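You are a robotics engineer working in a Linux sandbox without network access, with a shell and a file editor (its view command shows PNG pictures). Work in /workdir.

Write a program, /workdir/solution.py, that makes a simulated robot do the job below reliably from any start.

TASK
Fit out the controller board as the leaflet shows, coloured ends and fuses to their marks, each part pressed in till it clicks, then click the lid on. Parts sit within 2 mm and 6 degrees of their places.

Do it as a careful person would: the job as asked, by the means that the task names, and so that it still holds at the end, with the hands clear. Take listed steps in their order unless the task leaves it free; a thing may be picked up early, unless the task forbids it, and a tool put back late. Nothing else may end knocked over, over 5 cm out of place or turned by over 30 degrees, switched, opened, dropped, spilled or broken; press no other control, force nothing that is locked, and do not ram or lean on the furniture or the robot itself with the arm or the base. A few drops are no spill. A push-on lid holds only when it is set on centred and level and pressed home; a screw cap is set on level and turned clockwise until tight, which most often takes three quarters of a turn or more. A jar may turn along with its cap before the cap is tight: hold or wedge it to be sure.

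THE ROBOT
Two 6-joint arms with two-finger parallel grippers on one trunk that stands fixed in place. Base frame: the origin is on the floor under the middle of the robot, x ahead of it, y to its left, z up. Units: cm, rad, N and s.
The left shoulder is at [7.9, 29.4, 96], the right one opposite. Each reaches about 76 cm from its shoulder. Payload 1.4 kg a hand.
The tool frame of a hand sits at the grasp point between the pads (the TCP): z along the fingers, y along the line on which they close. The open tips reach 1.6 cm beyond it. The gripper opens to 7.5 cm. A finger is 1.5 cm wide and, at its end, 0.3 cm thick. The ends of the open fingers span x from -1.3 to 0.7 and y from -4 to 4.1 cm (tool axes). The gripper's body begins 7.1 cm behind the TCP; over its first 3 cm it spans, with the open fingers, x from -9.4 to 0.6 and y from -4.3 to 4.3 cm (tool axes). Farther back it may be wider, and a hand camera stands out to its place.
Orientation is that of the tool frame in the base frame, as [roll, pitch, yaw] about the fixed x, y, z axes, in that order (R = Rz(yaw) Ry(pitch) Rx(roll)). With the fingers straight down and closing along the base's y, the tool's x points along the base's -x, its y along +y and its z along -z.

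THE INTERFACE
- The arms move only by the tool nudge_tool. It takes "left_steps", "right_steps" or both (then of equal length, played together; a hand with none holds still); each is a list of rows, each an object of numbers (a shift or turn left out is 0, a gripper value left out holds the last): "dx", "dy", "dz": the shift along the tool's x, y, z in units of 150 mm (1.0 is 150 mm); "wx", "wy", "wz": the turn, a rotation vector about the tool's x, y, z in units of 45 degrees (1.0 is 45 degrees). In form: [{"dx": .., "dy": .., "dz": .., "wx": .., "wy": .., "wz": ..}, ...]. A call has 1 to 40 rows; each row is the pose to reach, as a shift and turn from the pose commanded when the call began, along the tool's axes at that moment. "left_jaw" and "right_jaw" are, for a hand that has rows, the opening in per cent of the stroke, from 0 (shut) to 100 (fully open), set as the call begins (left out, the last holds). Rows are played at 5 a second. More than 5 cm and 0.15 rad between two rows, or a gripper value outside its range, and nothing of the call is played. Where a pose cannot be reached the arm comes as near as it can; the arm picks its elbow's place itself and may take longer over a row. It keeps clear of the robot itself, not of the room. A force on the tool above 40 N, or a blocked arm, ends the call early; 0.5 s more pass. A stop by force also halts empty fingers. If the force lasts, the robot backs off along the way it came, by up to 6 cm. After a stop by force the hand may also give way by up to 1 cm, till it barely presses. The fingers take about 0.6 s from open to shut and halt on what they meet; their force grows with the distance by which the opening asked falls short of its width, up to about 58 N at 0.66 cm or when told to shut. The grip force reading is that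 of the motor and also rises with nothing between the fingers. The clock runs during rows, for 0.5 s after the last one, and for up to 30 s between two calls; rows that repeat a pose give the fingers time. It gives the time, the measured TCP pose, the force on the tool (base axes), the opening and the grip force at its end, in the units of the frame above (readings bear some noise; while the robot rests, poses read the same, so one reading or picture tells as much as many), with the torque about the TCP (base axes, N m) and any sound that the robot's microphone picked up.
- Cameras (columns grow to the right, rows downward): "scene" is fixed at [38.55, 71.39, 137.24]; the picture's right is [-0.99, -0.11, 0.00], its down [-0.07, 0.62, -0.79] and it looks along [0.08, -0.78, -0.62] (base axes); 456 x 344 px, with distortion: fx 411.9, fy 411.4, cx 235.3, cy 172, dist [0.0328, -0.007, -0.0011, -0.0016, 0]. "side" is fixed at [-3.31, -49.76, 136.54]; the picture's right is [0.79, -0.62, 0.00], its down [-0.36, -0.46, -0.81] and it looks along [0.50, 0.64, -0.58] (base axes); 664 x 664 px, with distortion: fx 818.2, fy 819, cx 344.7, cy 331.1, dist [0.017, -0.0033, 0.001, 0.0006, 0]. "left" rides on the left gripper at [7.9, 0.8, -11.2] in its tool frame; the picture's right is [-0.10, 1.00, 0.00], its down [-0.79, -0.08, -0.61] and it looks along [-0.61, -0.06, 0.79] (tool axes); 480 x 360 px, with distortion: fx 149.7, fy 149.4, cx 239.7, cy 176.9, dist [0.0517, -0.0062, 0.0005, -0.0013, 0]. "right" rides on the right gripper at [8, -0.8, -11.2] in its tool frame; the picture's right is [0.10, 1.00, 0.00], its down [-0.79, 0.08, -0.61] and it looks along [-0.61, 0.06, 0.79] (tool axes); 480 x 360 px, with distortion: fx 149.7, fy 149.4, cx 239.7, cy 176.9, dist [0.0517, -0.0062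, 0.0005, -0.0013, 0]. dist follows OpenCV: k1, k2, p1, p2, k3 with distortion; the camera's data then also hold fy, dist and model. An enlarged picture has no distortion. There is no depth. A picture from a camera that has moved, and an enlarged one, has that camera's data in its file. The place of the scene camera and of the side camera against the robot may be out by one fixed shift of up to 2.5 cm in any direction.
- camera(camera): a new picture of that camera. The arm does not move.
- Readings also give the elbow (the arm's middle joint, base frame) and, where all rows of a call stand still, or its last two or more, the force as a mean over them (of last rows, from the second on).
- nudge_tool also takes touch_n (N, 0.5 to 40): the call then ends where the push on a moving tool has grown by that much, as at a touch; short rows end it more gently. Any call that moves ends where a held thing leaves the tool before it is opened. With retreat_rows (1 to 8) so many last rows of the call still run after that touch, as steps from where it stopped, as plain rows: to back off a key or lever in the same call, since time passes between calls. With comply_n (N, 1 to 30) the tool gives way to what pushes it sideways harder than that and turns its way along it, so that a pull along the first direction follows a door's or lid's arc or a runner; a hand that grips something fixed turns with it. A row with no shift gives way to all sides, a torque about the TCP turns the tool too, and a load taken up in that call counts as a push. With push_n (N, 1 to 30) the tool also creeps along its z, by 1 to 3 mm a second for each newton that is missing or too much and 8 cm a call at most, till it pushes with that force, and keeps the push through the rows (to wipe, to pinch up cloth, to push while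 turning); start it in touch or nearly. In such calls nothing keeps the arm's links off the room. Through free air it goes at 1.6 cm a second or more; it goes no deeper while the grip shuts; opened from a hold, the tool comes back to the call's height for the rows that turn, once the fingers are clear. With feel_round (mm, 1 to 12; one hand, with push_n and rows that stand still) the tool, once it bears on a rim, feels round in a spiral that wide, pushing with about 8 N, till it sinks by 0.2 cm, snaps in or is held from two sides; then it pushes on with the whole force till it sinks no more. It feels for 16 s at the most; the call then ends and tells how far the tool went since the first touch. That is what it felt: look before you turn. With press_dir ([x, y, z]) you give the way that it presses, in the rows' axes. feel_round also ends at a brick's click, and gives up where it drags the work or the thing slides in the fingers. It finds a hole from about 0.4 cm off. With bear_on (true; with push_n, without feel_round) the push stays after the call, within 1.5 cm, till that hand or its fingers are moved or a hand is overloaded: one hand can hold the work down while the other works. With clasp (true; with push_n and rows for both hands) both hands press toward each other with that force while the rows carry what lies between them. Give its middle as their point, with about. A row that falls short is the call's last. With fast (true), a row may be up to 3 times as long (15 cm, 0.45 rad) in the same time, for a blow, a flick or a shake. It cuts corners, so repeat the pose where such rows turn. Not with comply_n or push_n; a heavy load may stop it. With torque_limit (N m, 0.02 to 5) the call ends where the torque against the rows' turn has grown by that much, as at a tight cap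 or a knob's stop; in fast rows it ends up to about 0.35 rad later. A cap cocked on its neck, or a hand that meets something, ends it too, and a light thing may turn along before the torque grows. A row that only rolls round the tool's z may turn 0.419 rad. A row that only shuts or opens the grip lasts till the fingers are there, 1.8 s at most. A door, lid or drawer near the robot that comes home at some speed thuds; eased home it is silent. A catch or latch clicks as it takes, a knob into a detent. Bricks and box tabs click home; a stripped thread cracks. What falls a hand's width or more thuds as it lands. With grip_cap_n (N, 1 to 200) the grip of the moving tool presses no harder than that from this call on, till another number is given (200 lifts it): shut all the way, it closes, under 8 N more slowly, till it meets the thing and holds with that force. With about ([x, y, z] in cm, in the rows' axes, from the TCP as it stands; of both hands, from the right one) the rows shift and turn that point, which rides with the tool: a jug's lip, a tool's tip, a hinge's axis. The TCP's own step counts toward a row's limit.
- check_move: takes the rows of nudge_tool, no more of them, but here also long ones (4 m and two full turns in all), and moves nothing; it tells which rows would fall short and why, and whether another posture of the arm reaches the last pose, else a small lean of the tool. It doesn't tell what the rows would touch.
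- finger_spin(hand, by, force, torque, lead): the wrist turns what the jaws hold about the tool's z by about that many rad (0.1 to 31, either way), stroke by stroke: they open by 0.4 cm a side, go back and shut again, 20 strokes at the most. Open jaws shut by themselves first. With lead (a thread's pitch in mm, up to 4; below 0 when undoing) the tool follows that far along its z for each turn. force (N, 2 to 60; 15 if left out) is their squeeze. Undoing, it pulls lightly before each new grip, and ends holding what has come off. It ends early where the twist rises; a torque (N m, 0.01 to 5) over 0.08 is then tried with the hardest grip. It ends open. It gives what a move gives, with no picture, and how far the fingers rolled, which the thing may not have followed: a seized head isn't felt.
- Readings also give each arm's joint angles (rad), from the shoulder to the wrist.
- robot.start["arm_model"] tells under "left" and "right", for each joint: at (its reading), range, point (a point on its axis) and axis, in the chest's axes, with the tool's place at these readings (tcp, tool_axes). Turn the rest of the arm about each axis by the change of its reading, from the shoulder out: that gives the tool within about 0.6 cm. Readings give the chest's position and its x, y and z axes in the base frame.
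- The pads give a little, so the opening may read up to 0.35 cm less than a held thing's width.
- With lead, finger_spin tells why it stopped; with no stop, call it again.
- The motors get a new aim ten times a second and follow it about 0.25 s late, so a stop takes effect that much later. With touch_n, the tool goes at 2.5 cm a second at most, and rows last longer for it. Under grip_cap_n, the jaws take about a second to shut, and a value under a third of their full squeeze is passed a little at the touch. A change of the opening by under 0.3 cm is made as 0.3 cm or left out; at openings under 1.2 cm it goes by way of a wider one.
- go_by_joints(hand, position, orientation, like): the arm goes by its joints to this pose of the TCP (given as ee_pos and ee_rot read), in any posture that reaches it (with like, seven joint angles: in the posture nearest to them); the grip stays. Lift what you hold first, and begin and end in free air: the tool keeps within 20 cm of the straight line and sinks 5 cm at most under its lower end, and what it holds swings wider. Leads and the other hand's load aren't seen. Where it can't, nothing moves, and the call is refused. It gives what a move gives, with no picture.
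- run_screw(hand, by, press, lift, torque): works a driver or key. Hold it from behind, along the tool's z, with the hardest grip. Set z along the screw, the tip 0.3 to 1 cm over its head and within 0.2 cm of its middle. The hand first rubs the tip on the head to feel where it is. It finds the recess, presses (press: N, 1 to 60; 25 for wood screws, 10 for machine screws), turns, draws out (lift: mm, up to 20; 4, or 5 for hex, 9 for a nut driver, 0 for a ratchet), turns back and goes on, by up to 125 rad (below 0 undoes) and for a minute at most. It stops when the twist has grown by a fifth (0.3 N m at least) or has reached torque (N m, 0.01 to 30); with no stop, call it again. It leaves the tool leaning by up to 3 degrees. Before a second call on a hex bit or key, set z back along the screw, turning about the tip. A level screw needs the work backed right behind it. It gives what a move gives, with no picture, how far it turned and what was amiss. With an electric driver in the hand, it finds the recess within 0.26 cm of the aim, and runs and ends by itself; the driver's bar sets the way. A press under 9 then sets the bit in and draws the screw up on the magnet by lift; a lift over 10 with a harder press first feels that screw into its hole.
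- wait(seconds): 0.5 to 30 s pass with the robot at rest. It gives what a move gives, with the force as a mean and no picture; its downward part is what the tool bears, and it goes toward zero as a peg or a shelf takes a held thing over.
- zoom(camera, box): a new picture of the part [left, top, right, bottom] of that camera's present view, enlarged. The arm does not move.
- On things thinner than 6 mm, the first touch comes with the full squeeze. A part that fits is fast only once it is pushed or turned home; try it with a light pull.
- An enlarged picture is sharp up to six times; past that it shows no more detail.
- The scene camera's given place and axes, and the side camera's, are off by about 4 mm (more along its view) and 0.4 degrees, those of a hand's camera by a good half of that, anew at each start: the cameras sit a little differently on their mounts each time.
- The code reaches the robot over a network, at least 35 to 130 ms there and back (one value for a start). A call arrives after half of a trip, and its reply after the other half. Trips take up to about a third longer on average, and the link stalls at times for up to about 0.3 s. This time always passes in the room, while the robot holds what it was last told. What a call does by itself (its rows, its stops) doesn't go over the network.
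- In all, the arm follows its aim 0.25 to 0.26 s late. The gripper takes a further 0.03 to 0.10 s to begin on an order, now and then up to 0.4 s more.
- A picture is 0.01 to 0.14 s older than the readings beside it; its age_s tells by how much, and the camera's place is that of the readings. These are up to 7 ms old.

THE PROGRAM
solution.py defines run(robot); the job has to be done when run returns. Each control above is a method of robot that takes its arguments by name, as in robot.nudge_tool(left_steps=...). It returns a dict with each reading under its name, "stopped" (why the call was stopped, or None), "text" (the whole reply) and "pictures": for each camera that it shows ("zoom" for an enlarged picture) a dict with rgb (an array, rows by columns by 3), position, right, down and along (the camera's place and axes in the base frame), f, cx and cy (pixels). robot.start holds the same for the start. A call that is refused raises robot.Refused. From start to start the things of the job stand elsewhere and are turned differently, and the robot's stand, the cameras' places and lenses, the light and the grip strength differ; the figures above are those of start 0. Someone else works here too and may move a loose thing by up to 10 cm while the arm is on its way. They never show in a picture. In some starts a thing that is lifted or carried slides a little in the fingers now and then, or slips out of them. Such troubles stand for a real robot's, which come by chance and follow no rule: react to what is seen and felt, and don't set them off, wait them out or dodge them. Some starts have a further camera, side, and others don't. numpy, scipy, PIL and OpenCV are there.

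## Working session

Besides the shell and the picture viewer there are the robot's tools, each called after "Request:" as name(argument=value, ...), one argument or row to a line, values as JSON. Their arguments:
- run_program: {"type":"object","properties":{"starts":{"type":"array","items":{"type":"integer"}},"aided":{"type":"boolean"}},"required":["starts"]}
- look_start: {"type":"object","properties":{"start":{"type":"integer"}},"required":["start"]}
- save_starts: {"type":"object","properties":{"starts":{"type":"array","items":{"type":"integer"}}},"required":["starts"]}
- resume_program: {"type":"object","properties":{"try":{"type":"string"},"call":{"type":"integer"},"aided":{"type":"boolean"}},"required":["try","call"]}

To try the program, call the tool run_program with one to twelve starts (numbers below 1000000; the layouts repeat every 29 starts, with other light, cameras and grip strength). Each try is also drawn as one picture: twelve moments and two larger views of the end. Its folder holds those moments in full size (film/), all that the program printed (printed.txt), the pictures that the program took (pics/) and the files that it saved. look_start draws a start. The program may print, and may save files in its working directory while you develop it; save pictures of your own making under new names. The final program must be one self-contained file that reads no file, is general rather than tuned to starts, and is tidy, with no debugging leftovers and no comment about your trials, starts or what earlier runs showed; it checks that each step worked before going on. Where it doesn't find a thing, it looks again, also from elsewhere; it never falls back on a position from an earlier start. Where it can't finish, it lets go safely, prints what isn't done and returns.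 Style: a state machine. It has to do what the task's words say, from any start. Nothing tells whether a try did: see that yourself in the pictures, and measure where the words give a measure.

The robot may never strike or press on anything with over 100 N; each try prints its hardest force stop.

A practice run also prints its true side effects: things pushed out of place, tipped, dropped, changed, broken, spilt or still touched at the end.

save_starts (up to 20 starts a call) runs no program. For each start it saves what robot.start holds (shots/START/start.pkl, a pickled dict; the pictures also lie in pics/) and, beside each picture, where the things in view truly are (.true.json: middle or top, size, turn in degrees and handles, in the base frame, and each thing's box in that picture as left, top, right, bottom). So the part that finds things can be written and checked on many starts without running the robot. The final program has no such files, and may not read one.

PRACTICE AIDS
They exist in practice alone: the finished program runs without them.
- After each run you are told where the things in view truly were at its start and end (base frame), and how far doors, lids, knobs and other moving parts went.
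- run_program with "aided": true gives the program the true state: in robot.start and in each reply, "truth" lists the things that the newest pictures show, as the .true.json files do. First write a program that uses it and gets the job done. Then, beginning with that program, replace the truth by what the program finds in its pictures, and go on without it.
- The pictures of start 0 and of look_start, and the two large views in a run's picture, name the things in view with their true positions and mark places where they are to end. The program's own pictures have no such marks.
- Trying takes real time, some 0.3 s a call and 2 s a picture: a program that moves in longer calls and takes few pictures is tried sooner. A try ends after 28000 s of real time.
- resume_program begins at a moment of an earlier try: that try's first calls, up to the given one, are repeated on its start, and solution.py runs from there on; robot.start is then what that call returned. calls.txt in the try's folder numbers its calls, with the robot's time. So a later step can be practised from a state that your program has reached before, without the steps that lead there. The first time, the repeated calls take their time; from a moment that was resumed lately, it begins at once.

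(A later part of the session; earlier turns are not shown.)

Request:
run_program(
  starts=[58,59,60,61,62,63,64,65,66,68,69,74],
)

```text
start 58: the program ran to its end; ended at 1027 s after 561 calls; force stops 0; side effects: none; picture: runs/017_start58/film.png
truly, at the start (base frame, cm): controller board middle [57.7, 21.3, 75.0], turned 0.0 degrees; motor driver middle [56.6, 5.5, 75.6], turned -86.0 degrees; motor driver middle [56.9, 0.5, 75.6], turned -86.0 degrees; motor driver middle [57.2, -4.5, 75.6], turned -86.0 degrees; motor driver middle [51.8, 5.2, 75.6], turned -86.0 degrees; motor driver middle [52.1, 0.2, 75.6], turned -86.0 degrees; red blade fuse middle [37.6, 4.3, 75.4], turned -86.0 degrees; blue blade fuse middle [38.0, -0.7, 75.4], turned -86.0 degrees; terminal block middle [46.5, 4.8, 75.4], turned -86.0 degrees; terminal block middle [46.8, -0.1, 75.4], turned -86.0 degrees; plug-in relay middle [51.8, -4.8, 75.8], turned -86.0 degrees; radio module middle [41.7, -5.5, 75.3], turned -86.0 degrees; fan lid middle [48.5, -16.1, 77.5], turned 4.0 degrees; antistatic tray middle [47.9, -7.8, 74.6], turned -86.0 degrees; folded teal t-shirt middle [49.1, -38.5, 77.1], turned -89.0 degrees; purple t-shirt middle [45.8, 45.9, 77.9], its own corners (two of the hem, then the upper outer ends) [[49.0, 50.0, 74.5], [46.5, 45.1, 74.5], [34.6, 44.8, 74.5], [41.9, 48.4, 74.5]], the middle of its top edge [43.4, 46.7, 81.3], 16% lying open
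truly, at the end (base frame, cm): controller board middle [57.6, 21.4, 75.0], turned 0.0 degrees; motor driver middle [57.5, 25.2, 76.4], turned 1.0 degrees; motor driver middle [51.1, 25.1, 76.4], turned 1.0 degrees; motor driver middle [54.3, 25.2, 76.4], turned 1.0 degrees; motor driver middle [63.9, 25.2, 76.4], turned 0.0 degrees; motor driver middle [60.7, 25.2, 76.4], turned 0.0 degrees; red blade fuse middle [51.2, 21.1, 76.1], turned 0.0 degrees; blue blade fuse middle [54.8, 21.2, 76.1], turned 0.0 degrees; terminal block middle [54.8, 17.3, 76.1], turned 0.0 degrees; terminal block middle [51.2, 17.2, 76.1], turned 0.0 degrees; plug-in relay middle [59.0, 19.2, 76.6], turned 0.0 degrees; radio module middle [63.6, 19.3, 76.1], turned 0.0 degrees; fan lid middle [57.6, 21.4, 78.0], turned -180.0 degrees; purple t-shirt middle [45.8, 45.9, 77.9], its own corners (two of the hem, then the upper outer ends) [[49.0, 50.0, 74.5], [46.5, 45.1, 74.5], [34.6, 44.8, 74.5], [41.9, 48.4, 74.5]], the middle of its top edge [43.4, 46.7, 81.3], 16% lying open; folded teal t-shirt middle [49.1, -38.5, 77.1], turned -89.0 degrees; laundry basket middle [45.8, 47.0, 77.5], turned -90.0 degrees
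All parts and the lid have clicked in.

start 59: the program ran to its end; ended at 1134 s after 659 calls; force stops 0; side effects: none; picture: runs/017_start59/film.png
truly, at the start (base frame, cm): controller board middle [42.8, 20.1, 75.0], turned 35.0 degrees; motor driver middle [56.3, 3.5, 75.6], turned -90.0 degrees; motor driver middle [56.3, -1.5, 75.6], turned -90.0 degrees; motor driver middle [56.3, -6.5, 75.6], turned -90.0 degrees; motor driver middle [51.5, 3.5, 75.6], turned -90.0 degrees; motor driver middle [51.5, -1.5, 75.6], turned -90.0 degrees; red blade fuse middle [37.3, 3.5, 75.4], turned -90.0 degrees; blue blade fuse middle [37.3, -1.5, 75.4], turned -90.0 degrees; terminal block middle [46.2, 3.5, 75.4], turned -90.0 degrees; terminal block middle [46.2, -1.5, 75.4], turned -90.0 degrees; plug-in relay middle [50.8, -6.5, 75.8], turned -90.0 degrees; radio module middle [40.7, -6.5, 75.3], turned -90.0 degrees; fan lid middle [46.8, -17.5, 77.5], turned 0.0 degrees; antistatic tray middle [46.8, -9.2, 74.6], turned -90.0 degrees; folded teal t-shirt middle [44.1, -38.5, 77.1], turned -89.0 degrees; folded teal t-shirt middle [45.0, -39.2, 75.0], turned -91.0 degrees
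truly, at the end (base frame, cm): controller board middle [42.7, 20.1, 75.0], turned 35.0 degrees; motor driver middle [37.9, 21.4, 76.4], turned 36.0 degrees; motor driver middle [35.3, 19.6, 76.4], turned 36.0 degrees; motor driver middle [40.5, 23.2, 76.4], turned 35.0 degrees; motor driver middle [45.8, 26.8, 76.4], turned 35.0 degrees; motor driver middle [43.2, 25.0, 76.4], turned 36.0 degrees; red blade fuse middle [37.6, 16.3, 76.1], turned 35.0 degrees; blue blade fuse middle [40.5, 18.3, 76.1], turned 35.0 degrees; terminal block middle [42.7, 15.1, 76.1], turned 35.0 degrees; terminal block middle [39.8, 13.1, 76.1], turned 35.0 degrees; plug-in relay middle [45.1, 19.1, 76.6], turned -145.0 degrees; radio module middle [48.8, 21.8, 76.1], turned 35.0 degrees; fan lid middle [42.7, 20.1, 78.0], turned 35.0 degrees; folded teal t-shirt middle [44.1, -38.5, 77.1], turned -89.0 degrees; purple t-shirt middle [40.8, 45.9, 77.9], its own corners (two of the hem, then the upper outer ends) [[44.0, 50.0, 74.5], [41.5, 45.1, 74.5], [29.6, 44.8, 74.5], [36.9, 48.4, 74.5]], the middle of its top edge [38.4, 46.7, 81.3], 16% lying open; laundry basket middle [40.8, 47.0, 77.5], turned -90.0 degrees
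All parts and the lid have clicked in.

start 60: the program ran to its end; ended at 856 s after 530 calls; force stops 0; side effects: none; picture: runs/017_start60/film.png
truly, at the start (base frame, cm): controller board middle [47.8, 18.6, 75.0], turned -21.0 degrees; motor driver middle [51.3, 3.5, 75.6], turned -90.0 degrees; motor driver middle [51.3, -1.5, 75.6], turned -90.0 degrees; motor driver middle [51.3, -6.5, 75.6], turned -90.0 degrees; motor driver middle [46.5, 3.5, 75.6], turned -90.0 degrees; motor driver middle [46.5, -1.5, 75.6], turned -90.0 degrees; red blade fuse middle [32.3, 3.5, 75.4], turned -90.0 degrees; blue blade fuse middle [32.3, -1.5, 75.4], turned -90.0 degrees; terminal block middle [41.2, 3.5, 75.4], turned -90.0 degrees; terminal block middle [41.2, -1.5, 75.4], turned -90.0 degrees; plug-in relay middle [45.8, -6.5, 75.8], turned -90.0 degrees; radio module middle [35.7, -6.5, 75.3], turned -90.0 degrees; fan lid middle [41.8, -17.5, 77.5], turned 0.0 degrees; antistatic tray middle [41.8, -9.2, 74.6], turned -90.0 degrees; folded teal t-shirt middle [39.1, -38.5, 77.1], turned -89.0 degrees; folded teal t-shirt middle [40.0, -39.2, 75.0], turned -91.0 degrees
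truly, at the end (base frame, cm): controller board middle [47.8, 18.6, 75.0], turned -21.0 degrees; motor driver middle [52.1, 21.0, 76.4], turned -20.0 degrees; motor driver middle [46.2, 23.3, 76.4], turned -20.0 degrees; motor driver middle [43.2, 24.5, 76.4], turned -21.0 degrees; motor driver middle [55.1, 19.9, 76.4], turned -21.0 degrees; motor driver middle [49.1, 22.2, 76.4], turned -20.0 degrees; red blade fuse middle [41.7, 20.7, 76.1], turned -21.0 degrees; blue blade fuse middle [45.0, 19.5, 76.1], turned -21.0 degrees; terminal block middle [43.7, 15.8, 76.1], turned -21.0 degrees; terminal block middle [40.3, 17.1, 76.1], turned -21.0 degrees; plug-in relay middle [48.3, 16.0, 76.6], turned -22.0 degrees; radio module middle [52.6, 14.5, 76.1], turned -21.0 degrees; fan lid middle [47.8, 18.6, 78.0], turned 159.0 degrees; purple t-shirt middle [35.8, 45.9, 77.9], its own corners (two of the hem, then the upper outer ends) [[39.0, 50.0, 74.5], [36.5, 45.1, 74.5], [24.6, 44.8, 74.5], [31.9, 48.4, 74.5]], the middle of its top edge [33.4, 46.7, 81.3], 16% lying open; folded teal t-shirt middle [39.1, -38.5, 77.1], turned -89.0 degrees; laundry basket middle [35.8, 47.0, 77.5], turned -90.0 degrees
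All parts and the lid have clicked in.

start 61: the program ran to its end; ended at 798 s after 444 calls; force stops 0; side effects: none; picture: runs/017_start61/film.png
truly, at the start (base frame, cm): controller board middle [45.7, 10.8, 75.0], turned -87.0 degrees; motor driver middle [52.8, -4.7, 75.6], turned -88.0 degrees; motor driver middle [53.0, -9.7, 75.6], turned -88.0 degrees; motor driver middle [53.2, -14.7, 75.6], turned -88.0 degrees; motor driver middle [48.0, -4.9, 75.6], turned -88.0 degrees; motor driver middle [48.2, -9.9, 75.6], turned -88.0 degrees; red blade fuse middle [33.8, -5.5, 75.4], turned -88.0 degrees; blue blade fuse middle [34.0, -10.5, 75.4], turned -88.0 degrees; terminal block middle [42.7, -5.1, 75.4], turned -88.0 degrees; terminal block middle [42.9, -10.1, 75.4], turned -88.0 degrees; plug-in relay middle [47.7, -14.9, 75.8], turned -88.0 degrees; radio module middle [37.6, -15.3, 75.3], turned -88.0 degrees; fan lid middle [44.2, -26.0, 77.5], turned 2.0 degrees; antistatic tray middle [43.8, -17.8, 74.6], turned -88.0 degrees; purple t-shirt middle [35.8, 35.9, 77.9], its own corners (two of the hem, then the upper outer ends) [[39.0, 40.0, 74.5], [36.5, 35.1, 74.5], [24.6, 34.8, 74.5], [31.9, 38.4, 74.5]], the middle of its top edge [33.4, 36.7, 81.3], 16% lying open; laundry basket middle [35.8, 37.0, 77.5], turned -90.0 degrees
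truly, at the end (base frame, cm): controller board middle [45.7, 10.8, 75.0], turned -87.0 degrees; motor driver middle [49.2, 17.4, 76.4], turned -87.0 degrees; motor driver middle [49.4, 14.2, 76.4], turned -86.0 degrees; motor driver middle [49.5, 11.0, 76.4], turned -87.0 degrees; motor driver middle [49.9, 4.6, 76.4], turned -87.0 degrees; motor driver middle [49.7, 7.8, 76.4], turned -86.0 degrees; red blade fuse middle [45.2, 17.2, 76.1], turned -87.0 degrees; blue blade fuse middle [45.4, 13.6, 76.1], turned -87.0 degrees; terminal block middle [41.5, 13.4, 76.1], turned -87.0 degrees; terminal block middle [38.3, -6.3, 75.4], turned -117.0 degrees; plug-in relay middle [47.8, -14.9, 75.8], turned -88.0 degrees; radio module middle [37.7, -15.3, 75.3], turned -88.0 degrees; fan lid middle [44.2, -26.1, 77.5], turned 2.0 degrees; purple t-shirt middle [35.8, 35.9, 77.9], its own corners (two of the hem, then the upper outer ends) [[39.0, 40.0, 74.5], [36.5, 35.1, 74.5], [24.6, 34.8, 74.5], [31.9, 38.4, 74.5]], the middle of its top edge [33.4, 36.7, 81.3], 16% lying open; laundry basket middle [35.8, 37.0, 77.5], turned -90.0 degrees; folded teal t-shirt middle [39.1, -48.5, 77.1], turned -89.0 degrees
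Stopped: the board does not show under the hand.
Not fitted: terminal block, relay, radio module, lid

start 62: the program ran to its end; ended at 1000 s after 577 calls; force stops 0; side effects: none; picture: runs/017_start62/film.png
truly, at the start (base frame, cm): controller board middle [48.5, 15.0, 75.0], turned -76.0 degrees; motor driver middle [51.3, -1.5, 75.6], turned -90.0 degrees; motor driver middle [51.3, -6.5, 75.6], turned -90.0 degrees; motor driver middle [51.3, -11.5, 75.6], turned -90.0 degrees; motor driver middle [46.5, -1.5, 75.6], turned -90.0 degrees; motor driver middle [46.5, -6.5, 75.6], turned -90.0 degrees; red blade fuse middle [32.3, -1.5, 75.4], turned -90.0 degrees; blue blade fuse middle [32.3, -6.5, 75.4], turned -90.0 degrees; terminal block middle [41.2, -1.5, 75.4], turned -90.0 degrees; terminal block middle [41.2, -6.5, 75.4], turned -90.0 degrees; plug-in relay middle [45.8, -11.5, 75.8], turned -90.0 degrees; radio module middle [35.7, -11.5, 75.3], turned -90.0 degrees; fan lid middle [41.8, -22.5, 77.5], turned 0.0 degrees; antistatic tray middle [41.8, -14.2, 74.6], turned -90.0 degrees; purple t-shirt middle [35.8, 40.9, 77.9], its own corners (two of the hem, then the upper outer ends) [[39.0, 45.0, 74.5], [36.5, 40.1, 74.5], [24.6, 39.8, 74.5], [31.9, 43.4, 74.5]], the middle of its top edge [33.4, 41.7, 81.3], 16% lying open; laundry basket middle [35.8, 42.0, 77.5], turned -90.0 degrees
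truly, at the end (base frame, cm): controller board middle [48.5, 15.0, 75.0], turned -75.0 degrees; motor driver middle [53.0, 12.9, 76.4], turned -75.0 degrees; motor driver middle [50.6, 22.2, 76.4], turned -75.0 degrees; motor driver middle [51.4, 19.1, 76.4], turned -75.0 degrees; motor driver middle [53.8, 9.8, 76.4], turned -74.0 degrees; motor driver middle [52.2, 16.0, 76.4], turned -75.0 degrees; red blade fuse middle [46.7, 21.1, 76.1], turned -75.0 degrees; blue blade fuse middle [47.6, 17.7, 76.1], turned -75.0 degrees; terminal block middle [43.8, 16.7, 76.1], turned -75.0 degrees; terminal block middle [42.9, 20.2, 76.1], turned -76.0 degrees; plug-in relay middle [46.7, 13.1, 76.6], turned -76.0 degrees; radio module middle [47.9, 8.7, 76.1], turned -76.0 degrees; fan lid middle [48.5, 15.0, 78.0], turned 105.0 degrees; purple t-shirt middle [35.8, 40.9, 77.9], its own corners (two of the hem, then the upper outer ends) [[39.0, 45.0, 74.5], [36.5, 40.1, 74.5], [24.6, 39.8, 74.5], [31.9, 43.4, 74.5]], the middle of its top edge [33.4, 41.7, 81.3], 16% lying open; laundry basket middle [35.8, 42.0, 77.5], turned -90.0 degrees; folded teal t-shirt middle [39.1, -43.5, 77.1], turned -89.0 degrees
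All parts and the lid have clicked in.

start 63: the program ran to its end; ended at 1424 s after 767 calls; force stops 0; side effects: none; picture: runs/017_start63/film.png
truly, at the start (base frame, cm): controller board middle [56.0, 10.5, 75.0], turned 168.0 degrees; motor driver middle [60.4, -5.3, 75.6], turned -93.0 degrees; motor driver middle [60.1, -10.3, 75.6], turned -93.0 degrees; motor driver middle [59.8, -15.3, 75.6], turned -93.0 degrees; motor driver middle [55.6, -5.0, 75.6], turned -93.0 degrees; motor driver middle [55.3, -10.0, 75.6], turned -93.0 degrees; red blade fuse middle [41.4, -4.2, 75.4], turned -93.0 degrees; blue blade fuse middle [41.1, -9.2, 75.4], turned -93.0 degrees; terminal block middle [50.3, -4.7, 75.4], turned -93.0 degrees; terminal block middle [50.0, -9.7, 75.4], turned -93.0 degrees; plug-in relay middle [54.3, -14.9, 75.8], turned -93.0 degrees; radio module middle [44.2, -14.4, 75.3], turned -93.0 degrees; fan lid middle [49.7, -25.7, 77.5], turned -3.0 degrees; purple t-shirt middle [45.8, 35.9, 77.9], its own corners (two of the hem, then the upper outer ends) [[49.0, 40.0, 74.5], [46.5, 35.1, 74.5], [34.6, 34.8, 74.5], [41.9, 38.4, 74.5]], the middle of its top edge [43.4, 36.7, 81.3], 16% lying open; antistatic tray middle [50.2, -17.4, 74.6], turned -93.0 degrees; laundry basket middle [45.8, 37.0, 77.5], turned -90.0 degrees
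truly, at the end (base frame, cm): controller board middle [55.8, 10.6, 75.0], turned 168.0 degrees; motor driver middle [48.8, 8.2, 76.4], turned 168.0 degrees; motor driver middle [51.9, 7.5, 76.4], turned 168.0 degrees; motor driver middle [55.0, 6.8, 76.4], turned 167.0 degrees; motor driver middle [58.2, 6.2, 76.4], turned 168.0 degrees; motor driver middle [61.3, 5.5, 76.4], turned 168.0 degrees; red blade fuse middle [62.1, 9.4, 76.1], turned -12.0 degrees; blue blade fuse middle [58.6, 10.2, 76.1], turned -12.0 degrees; terminal block middle [59.4, 14.0, 76.1], turned 168.0 degrees; terminal block middle [62.9, 13.2, 76.1], turned 168.0 degrees; plug-in relay middle [54.9, 13.0, 76.6], turned -12.0 degrees; radio module middle [50.4, 13.9, 76.1], turned 168.0 degrees; fan lid middle [55.8, 10.6, 78.0], turned 168.0 degrees; purple t-shirt middle [45.8, 35.9, 77.9], its own corners (two of the hem, then the upper outer ends) [[49.0, 40.0, 74.5], [46.5, 35.1, 74.5], [34.6, 34.8, 74.5], [41.9, 38.4, 74.5]], the middle of its top edge [43.4, 36.7, 81.3], 16% lying open; laundry basket middle [45.8, 37.0, 77.5], turned -90.0 degrees; folded teal t-shirt middle [49.1, -48.5, 77.1], turned -89.0 degrees
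All parts and the lid have clicked in.

start 64: the program ran to its end; ended at 966 s after 579 calls; force stops 0; side effects: none; picture: runs/017_start64/film.png
truly, at the start (base frame, cm): controller board middle [45.6, 15.8, 75.0], turned -90.0 degrees; motor driver middle [50.4, -0.9, 75.6], turned -92.0 degrees; motor driver middle [50.2, -5.9, 75.6], turned -92.0 degrees; motor driver middle [49.9, -10.9, 75.6], turned -92.0 degrees; motor driver middle [45.6, -0.7, 75.6], turned -92.0 degrees; motor driver middle [45.4, -5.7, 75.6], turned -92.0 degrees; red blade fuse middle [31.4, -0.1, 75.4], turned -92.0 degrees; blue blade fuse middle [31.2, -5.1, 75.4], turned -92.0 degrees; terminal block middle [40.3, -0.4, 75.4], turned -92.0 degrees; terminal block middle [40.1, -5.4, 75.4], turned -92.0 degrees; plug-in relay middle [44.4, -10.6, 75.8], turned -92.0 degrees; radio module middle [34.3, -10.2, 75.3], turned -92.0 degrees; fan lid middle [40.0, -21.4, 77.5], turned -2.0 degrees; antistatic tray middle [40.3, -13.2, 74.6], turned -92.0 degrees; purple t-shirt middle [35.8, 40.9, 77.9], its own corners (two of the hem, then the upper outer ends) [[39.0, 45.0, 74.5], [36.5, 40.1, 74.5], [24.6, 39.8, 74.5], [31.9, 43.4, 74.5]], the middle of its top edge [33.4, 41.7, 81.3], 16% lying open; laundry basket middle [35.8, 42.0, 77.5], turned -90.0 degrees
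truly, at the end (base frame, cm): controller board middle [45.6, 15.9, 75.0], turned -90.0 degrees; motor driver middle [49.4, 15.9, 76.4], turned -88.0 degrees; motor driver middle [49.4, 22.3, 76.4], turned -88.0 degrees; motor driver middle [49.4, 19.1, 76.4], turned -89.0 degrees; motor driver middle [49.4, 9.5, 76.4], turned -90.0 degrees; motor driver middle [49.4, 12.7, 76.4], turned -89.0 degrees; red blade fuse middle [45.4, 22.3, 76.1], turned 90.0 degrees; blue blade fuse middle [45.4, 18.6, 76.1], turned -90.0 degrees; terminal block middle [41.5, 18.7, 76.1], turned -90.0 degrees; terminal block middle [41.5, 22.3, 76.1], turned -90.0 degrees; plug-in relay middle [43.4, 14.5, 76.6], turned -90.0 degrees; radio module middle [43.5, 9.9, 76.1], turned -90.0 degrees; fan lid middle [45.6, 15.9, 78.0], turned -90.0 degrees; purple t-shirt middle [35.8, 40.9, 77.9], its own corners (two of the hem, then the upper outer ends) [[39.0, 45.0, 74.5], [36.5, 40.1, 74.5], [24.6, 39.8, 74.5], [31.9, 43.4, 74.5]], the middle of its top edge [33.4, 41.7, 81.3], 16% lying open; laundry basket middle [35.8, 42.0, 77.5], turned -90.0 degrees; folded teal t-shirt middle [39.1, -43.5, 77.1], turned -89.0 degrees
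All parts and the lid have clicked in.

start 65: the program ran to its end; ended at 910 s after 570 calls; force stops 0; side effects: none; picture: runs/017_start65/film.png
truly, at the start (base frame, cm): controller board middle [46.4, 20.9, 75.0], turned -87.0 degrees; motor driver middle [52.8, 4.7, 75.6], turned -88.0 degrees; motor driver middle [52.9, -0.3, 75.6], turned -88.0 degrees; motor driver middle [53.1, -5.3, 75.6], turned -88.0 degrees; motor driver middle [48.0, 4.5, 75.6], turned -88.0 degrees; motor driver middle [48.1, -0.5, 75.6], turned -88.0 degrees; red blade fuse middle [33.8, 4.2, 75.4], turned -88.0 degrees; blue blade fuse middle [34.0, -0.8, 75.4], turned -88.0 degrees; terminal block middle [42.7, 4.4, 75.4], turned -88.0 degrees; terminal block middle [42.8, -0.6, 75.4], turned -88.0 degrees; plug-in relay middle [47.6, -5.5, 75.8], turned -88.0 degrees; radio module middle [37.5, -5.8, 75.3], turned -88.0 degrees; fan lid middle [43.9, -16.6, 77.5], turned 2.0 degrees; folded teal t-shirt middle [44.1, -38.5, 77.1], turned -89.0 degrees; folded teal t-shirt middle [45.0, -39.2, 75.0], turned -91.0 degrees; antistatic tray middle [43.7, -8.3, 74.6], turned -88.0 degrees
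truly, at the end (base frame, cm): controller board middle [46.4, 21.0, 75.0], turned -87.0 degrees; motor driver middle [50.2, 21.2, 76.4], turned -87.0 degrees; motor driver middle [50.0, 24.4, 76.4], turned -87.0 degrees; motor driver middle [49.9, 27.6, 76.4], turned -86.0 degrees; motor driver middle [50.5, 14.8, 76.4], turned -86.0 degrees; motor driver middle [50.4, 18.0, 76.4], turned -86.0 degrees; red blade fuse middle [45.9, 27.4, 76.1], turned 93.0 degrees; blue blade fuse middle [46.1, 23.7, 76.1], turned -88.0 degrees; terminal block middle [42.0, 27.2, 76.1], turned -87.0 degrees; terminal block middle [42.2, 23.6, 76.1], turned -87.0 degrees; plug-in relay middle [44.2, 19.5, 76.6], turned -87.0 degrees; radio module middle [44.6, 14.9, 76.2], turned -87.0 degrees; fan lid middle [46.4, 21.0, 78.0], turned 93.0 degrees; purple t-shirt middle [40.8, 45.9, 77.9], its own corners (two of the hem, then the upper outer ends) [[44.0, 50.0, 74.5], [41.5, 45.1, 74.5], [29.6, 44.8, 74.5], [36.9, 48.4, 74.5]], the middle of its top edge [38.4, 46.7, 81.3], 16% lying open; folded teal t-shirt middle [44.1, -38.5, 77.1], turned -89.0 degrees; laundry basket middle [40.8, 47.0, 77.5], turned -90.0 degrees
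All parts and the lid have clicked in.

start 66: the program ran to its end; ended at 913 s after 516 calls; force stops 0; side effects: none; picture: runs/017_start66/film.png
truly, at the start (base frame, cm): controller board middle [51.7, 15.9, 75.0], turned -99.0 degrees; motor driver middle [55.4, -0.4, 75.6], turned -90.0 degrees; motor driver middle [55.5, -5.4, 75.6], turned -90.0 degrees; motor driver middle [55.5, -10.4, 75.6], turned -90.0 degrees; motor driver middle [50.6, -0.5, 75.6], turned -90.0 degrees; motor driver middle [50.7, -5.5, 75.6], turned -90.0 degrees; red blade fuse middle [36.4, -0.6, 75.4], turned -90.0 degrees; blue blade fuse middle [36.5, -5.6, 75.4], turned -90.0 degrees; terminal block middle [45.3, -0.5, 75.4], turned -90.0 degrees; terminal block middle [45.4, -5.5, 75.4], turned -90.0 degrees; plug-in relay middle [50.0, -10.5, 75.8], turned -90.0 degrees; radio module middle [39.9, -10.6, 75.3], turned -90.0 degrees; fan lid middle [46.1, -21.5, 77.5], turned 0.0 degrees; antistatic tray middle [46.0, -13.2, 74.6], turned -90.0 degrees; purple t-shirt middle [40.8, 40.9, 77.9], its own corners (two of the hem, then the upper outer ends) [[44.0, 45.0, 74.5], [41.5, 40.1, 74.5], [29.6, 39.8, 74.5], [36.9, 43.4, 74.5]], the middle of its top edge [38.4, 41.7, 81.3], 16% lying open; laundry basket middle [40.8, 42.0, 77.5], turned -90.0 degrees
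truly, at the end (base frame, cm): controller board middle [51.7, 15.9, 75.0], turned -99.0 degrees; motor driver middle [55.9, 18.5, 76.4], turned -98.0 degrees; motor driver middle [54.5, 9.0, 76.4], turned -98.0 degrees; motor driver middle [55.0, 12.2, 76.4], turned -98.0 degrees; motor driver middle [56.4, 21.7, 76.4], turned -98.0 degrees; motor driver middle [55.4, 15.3, 76.4], turned -98.0 degrees; red blade fuse middle [52.4, 22.3, 76.1], turned 81.0 degrees; blue blade fuse middle [51.9, 18.7, 76.1], turned 81.0 degrees; terminal block middle [48.6, 22.8, 76.1], turned -99.0 degrees; terminal block middle [48.0, 19.3, 76.1], turned -99.0 degrees; plug-in relay middle [49.9, -1.5, 75.3], turned -99.0 degrees; radio module middle [48.7, 10.3, 76.1], turned -99.0 degrees; fan lid middle [46.1, -21.5, 77.5], turned 0.0 degrees; purple t-shirt middle [40.8, 40.9, 77.9], its own corners (two of the hem, then the upper outer ends) [[44.0, 45.0, 74.5], [41.5, 40.1, 74.5], [29.6, 39.8, 74.5], [36.9, 43.4, 74.5]], the middle of its top edge [38.4, 41.7, 81.3], 16% lying open; laundry basket middle [40.8, 42.0, 77.5], turned -90.0 degrees; folded teal t-shirt middle [44.1, -43.5, 77.1], turned -89.0 degrees
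Stopped: the relay is not where it was seen.
Not fitted: relay, lid

start 68: the program ran to its end; ended at 882 s after 521 calls; force stops 5, the hardest at 40 N; side effects: none; picture: runs/017_start68/film.png
truly, at the start (base frame, cm): controller board middle [50.0, 18.3, 75.0], turned 11.0 degrees; motor driver middle [58.4, 3.6, 75.6], turned -91.0 degrees; motor driver middle [58.3, -1.4, 75.6], turned -91.0 degrees; motor driver middle [58.2, -6.4, 75.6], turned -91.0 degrees; motor driver middle [53.6, 3.7, 75.6], turned -91.0 degrees; motor driver middle [53.5, -1.3, 75.6], turned -91.0 degrees; red blade fuse middle [39.4, 3.9, 75.4], turned -91.0 degrees; blue blade fuse middle [39.3, -1.1, 75.4], turned -91.0 degrees; terminal block middle [48.3, 3.8, 75.4], turned -91.0 degrees; terminal block middle [48.2, -1.2, 75.4], turned -91.0 degrees; plug-in relay middle [52.7, -6.3, 75.8], turned -91.0 degrees; radio module middle [42.6, -6.2, 75.3], turned -91.0 degrees; fan lid middle [48.6, -17.3, 77.5], turned -1.0 degrees; antistatic tray middle [48.7, -9.0, 74.6], turned -91.0 degrees; purple t-shirt middle [45.8, 45.9, 77.9], its own corners (two of the hem, then the upper outer ends) [[49.0, 50.0, 74.5], [46.5, 45.1, 74.5], [34.6, 44.8, 74.5], [41.9, 48.4, 74.5]], the middle of its top edge [43.4, 46.7, 81.3], 16% lying open; laundry basket middle [45.8, 47.0, 77.5], turned -90.0 degrees
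truly, at the end (base frame, cm): controller board middle [49.7, 18.3, 75.0], turned 12.0 degrees; motor driver middle [48.9, 22.0, 76.4], turned 12.0 degrees; motor driver middle [42.6, 20.7, 76.4], turned 13.0 degrees; motor driver middle [45.8, 21.3, 76.4], turned 13.0 degrees; motor driver middle [55.2, 23.3, 76.4], turned 12.0 degrees; motor driver middle [52.0, 22.6, 76.4], turned 11.0 degrees; red blade fuse middle [43.5, 16.8, 76.1], turned 12.0 degrees; blue blade fuse middle [47.0, 17.5, 76.1], turned 12.0 degrees; terminal block middle [47.7, 13.7, 76.1], turned 12.0 degrees; terminal block middle [44.2, 13.0, 76.1], turned 11.0 degrees; plug-in relay middle [52.8, -6.3, 75.8], turned -91.0 degrees; radio module middle [43.9, -2.9, 75.3], turned -119.0 degrees; fan lid middle [48.6, -17.3, 77.5], turned -1.0 degrees; purple t-shirt middle [45.8, 45.9, 77.9], its own corners (two of the hem, then the upper outer ends) [[49.0, 50.0, 74.5], [46.5, 45.1, 74.5], [34.6, 44.8, 74.5], [41.9, 48.4, 74.5]], the middle of its top edge [43.4, 46.7, 81.3], 16% lying open; folded teal t-shirt middle [49.1, -38.5, 77.1], turned -89.0 degrees; laundry basket middle [45.8, 47.0, 77.5], turned -90.0 degrees
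Stopped: the arm keeps being stopped.
Not fitted: relay, radio module, lid

start 69: the program ran to its end; ended at 1301 s after 697 calls; force stops 0; side effects: none; picture: runs/017_start69/film.png
truly, at the start (base frame, cm): controller board middle [49.4, 11.9, 75.0], turned -174.0 degrees; motor driver middle [56.3, -6.5, 75.6], turned -90.0 degrees; motor driver middle [56.3, -11.5, 75.6], turned -90.0 degrees; motor driver middle [56.3, -16.5, 75.6], turned -90.0 degrees; motor driver middle [51.5, -6.5, 75.6], turned -90.0 degrees; motor driver middle [51.5, -11.5, 75.6], turned -90.0 degrees; red blade fuse middle [37.3, -6.5, 75.4], turned -90.0 degrees; blue blade fuse middle [37.3, -11.5, 75.4], turned -90.0 degrees; terminal block middle [46.2, -6.5, 75.4], turned -90.0 degrees; terminal block middle [46.2, -11.5, 75.4], turned -90.0 degrees; plug-in relay middle [50.8, -16.5, 75.8], turned -90.0 degrees; radio module middle [40.7, -16.5, 75.3], turned -90.0 degrees; fan lid middle [46.8, -27.5, 77.5], turned 0.0 degrees; folded teal t-shirt middle [44.1, -48.5, 77.1], turned -89.0 degrees; folded teal t-shirt middle [45.0, -49.2, 75.0], turned -91.0 degrees; purple t-shirt middle [40.8, 35.9, 77.9], its own corners (two of the hem, then the upper outer ends) [[44.0, 40.0, 74.5], [41.5, 35.1, 74.5], [29.6, 34.8, 74.5], [36.9, 38.4, 74.5]], the middle of its top edge [38.4, 36.7, 81.3], 16% lying open
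truly, at the end (base frame, cm): controller board middle [49.2, 12.3, 75.0], turned -174.0 degrees; motor driver middle [43.2, 7.8, 76.4], turned -173.0 degrees; motor driver middle [46.4, 8.2, 76.4], turned -173.0 degrees; motor driver middle [49.6, 8.5, 76.4], turned -173.0 degrees; motor driver middle [52.8, 8.8, 76.4], turned -174.0 degrees; motor driver middle [55.9, 9.2, 76.4], turned -173.0 degrees; red blade fuse middle [55.5, 13.1, 76.1], turned 8.0 degrees; blue blade fuse middle [51.9, 12.8, 76.1], turned 6.0 degrees; terminal block middle [55.1, 17.0, 76.1], turned -174.0 degrees; terminal block middle [51.5, 16.7, 76.1], turned -174.0 degrees; plug-in relay middle [47.6, 14.3, 76.6], turned 5.0 degrees; radio module middle [43.0, 13.8, 76.1], turned -174.0 degrees; fan lid middle [49.2, 12.3, 78.0], turned -174.0 degrees; purple t-shirt middle [40.8, 35.9, 77.9], its own corners (two of the hem, then the upper outer ends) [[44.0, 40.0, 74.5], [41.5, 35.1, 74.5], [29.6, 34.8, 74.5], [36.9, 38.4, 74.5]], the middle of its top edge [38.4, 36.7, 81.3], 16% lying open; laundry basket middle [40.8, 37.0, 77.5], turned -90.0 degrees; folded teal t-shirt middle [44.1, -48.5, 77.1], turned -89.0 degrees
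All parts and the lid have clicked in.

start 74: the program ran to its end; ended at 1200 s after 691 calls; force stops 0; side effects: none; picture: runs/017_start74/film.png
truly, at the start (base frame, cm): controller board middle [50.2, 16.0, 75.0], turned -171.0 degrees; motor driver middle [57.8, 1.5, 75.6], turned -88.0 degrees; motor driver middle [58.0, -3.5, 75.6], turned -88.0 degrees; motor driver middle [58.1, -8.5, 75.6], turned -88.0 degrees; motor driver middle [53.0, 1.4, 75.6], turned -88.0 degrees; motor driver middle [53.2, -3.6, 75.6], turned -88.0 degrees; red blade fuse middle [38.8, 1.0, 75.4], turned -88.0 degrees; blue blade fuse middle [39.0, -4.0, 75.4], turned -88.0 degrees; terminal block middle [47.7, 1.2, 75.4], turned -88.0 degrees; terminal block middle [47.9, -3.8, 75.4], turned -88.0 degrees; plug-in relay middle [52.6, -8.6, 75.8], turned -88.0 degrees; radio module middle [42.5, -8.9, 75.3], turned -88.0 degrees; fan lid middle [48.9, -19.7, 77.5], turned 2.0 degrees; antistatic tray middle [48.7, -11.4, 74.6], turned -88.0 degrees; purple t-shirt middle [45.8, 40.9, 77.9], its own corners (two of the hem, then the upper outer ends) [[49.0, 45.0, 74.5], [46.5, 40.1, 74.5], [34.6, 39.8, 74.5], [41.9, 43.4, 74.5]], the middle of its top edge [43.4, 41.7, 81.3], 16% lying open; laundry basket middle [45.8, 42.0, 77.5], turned -90.0 degrees
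truly, at the end (base frame, cm): controller board middle [50.2, 16.0, 75.0], turned -171.0 degrees; motor driver middle [44.5, 11.2, 76.4], turned -170.0 degrees; motor driver middle [47.6, 11.8, 76.4], turned -170.0 degrees; motor driver middle [50.8, 12.3, 76.4], turned -170.0 degrees; motor driver middle [57.1, 13.4, 76.4], turned -169.0 degrees; motor driver middle [53.9, 12.8, 76.4], turned -170.0 degrees; red blade fuse middle [56.5, 17.3, 76.1], turned 9.0 degrees; blue blade fuse middle [52.9, 16.7, 76.1], turned 9.0 degrees; terminal block middle [55.8, 21.1, 76.1], turned -171.0 degrees; terminal block middle [52.2, 20.6, 76.1], turned -170.0 degrees; plug-in relay middle [48.4, 18.0, 76.6], turned 10.0 degrees; radio module middle [43.9, 17.1, 76.1], turned -171.0 degrees; fan lid middle [50.2, 16.0, 78.0], turned -170.0 degrees; purple t-shirt middle [45.8, 40.9, 77.9], its own corners (two of the hem, then the upper outer ends) [[49.0, 45.0, 74.5], [46.5, 40.1, 74.5], [34.6, 39.8, 74.5], [41.9, 43.4, 74.5]], the middle of its top edge [43.4, 41.7, 81.3], 16% lying open; laundry basket middle [45.8, 42.0, 77.5], turned -90.0 degrees; folded teal t-shirt middle [49.1, -43.5, 77.1], turned -89.0 degrees
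All parts and the lid have clicked in.
```

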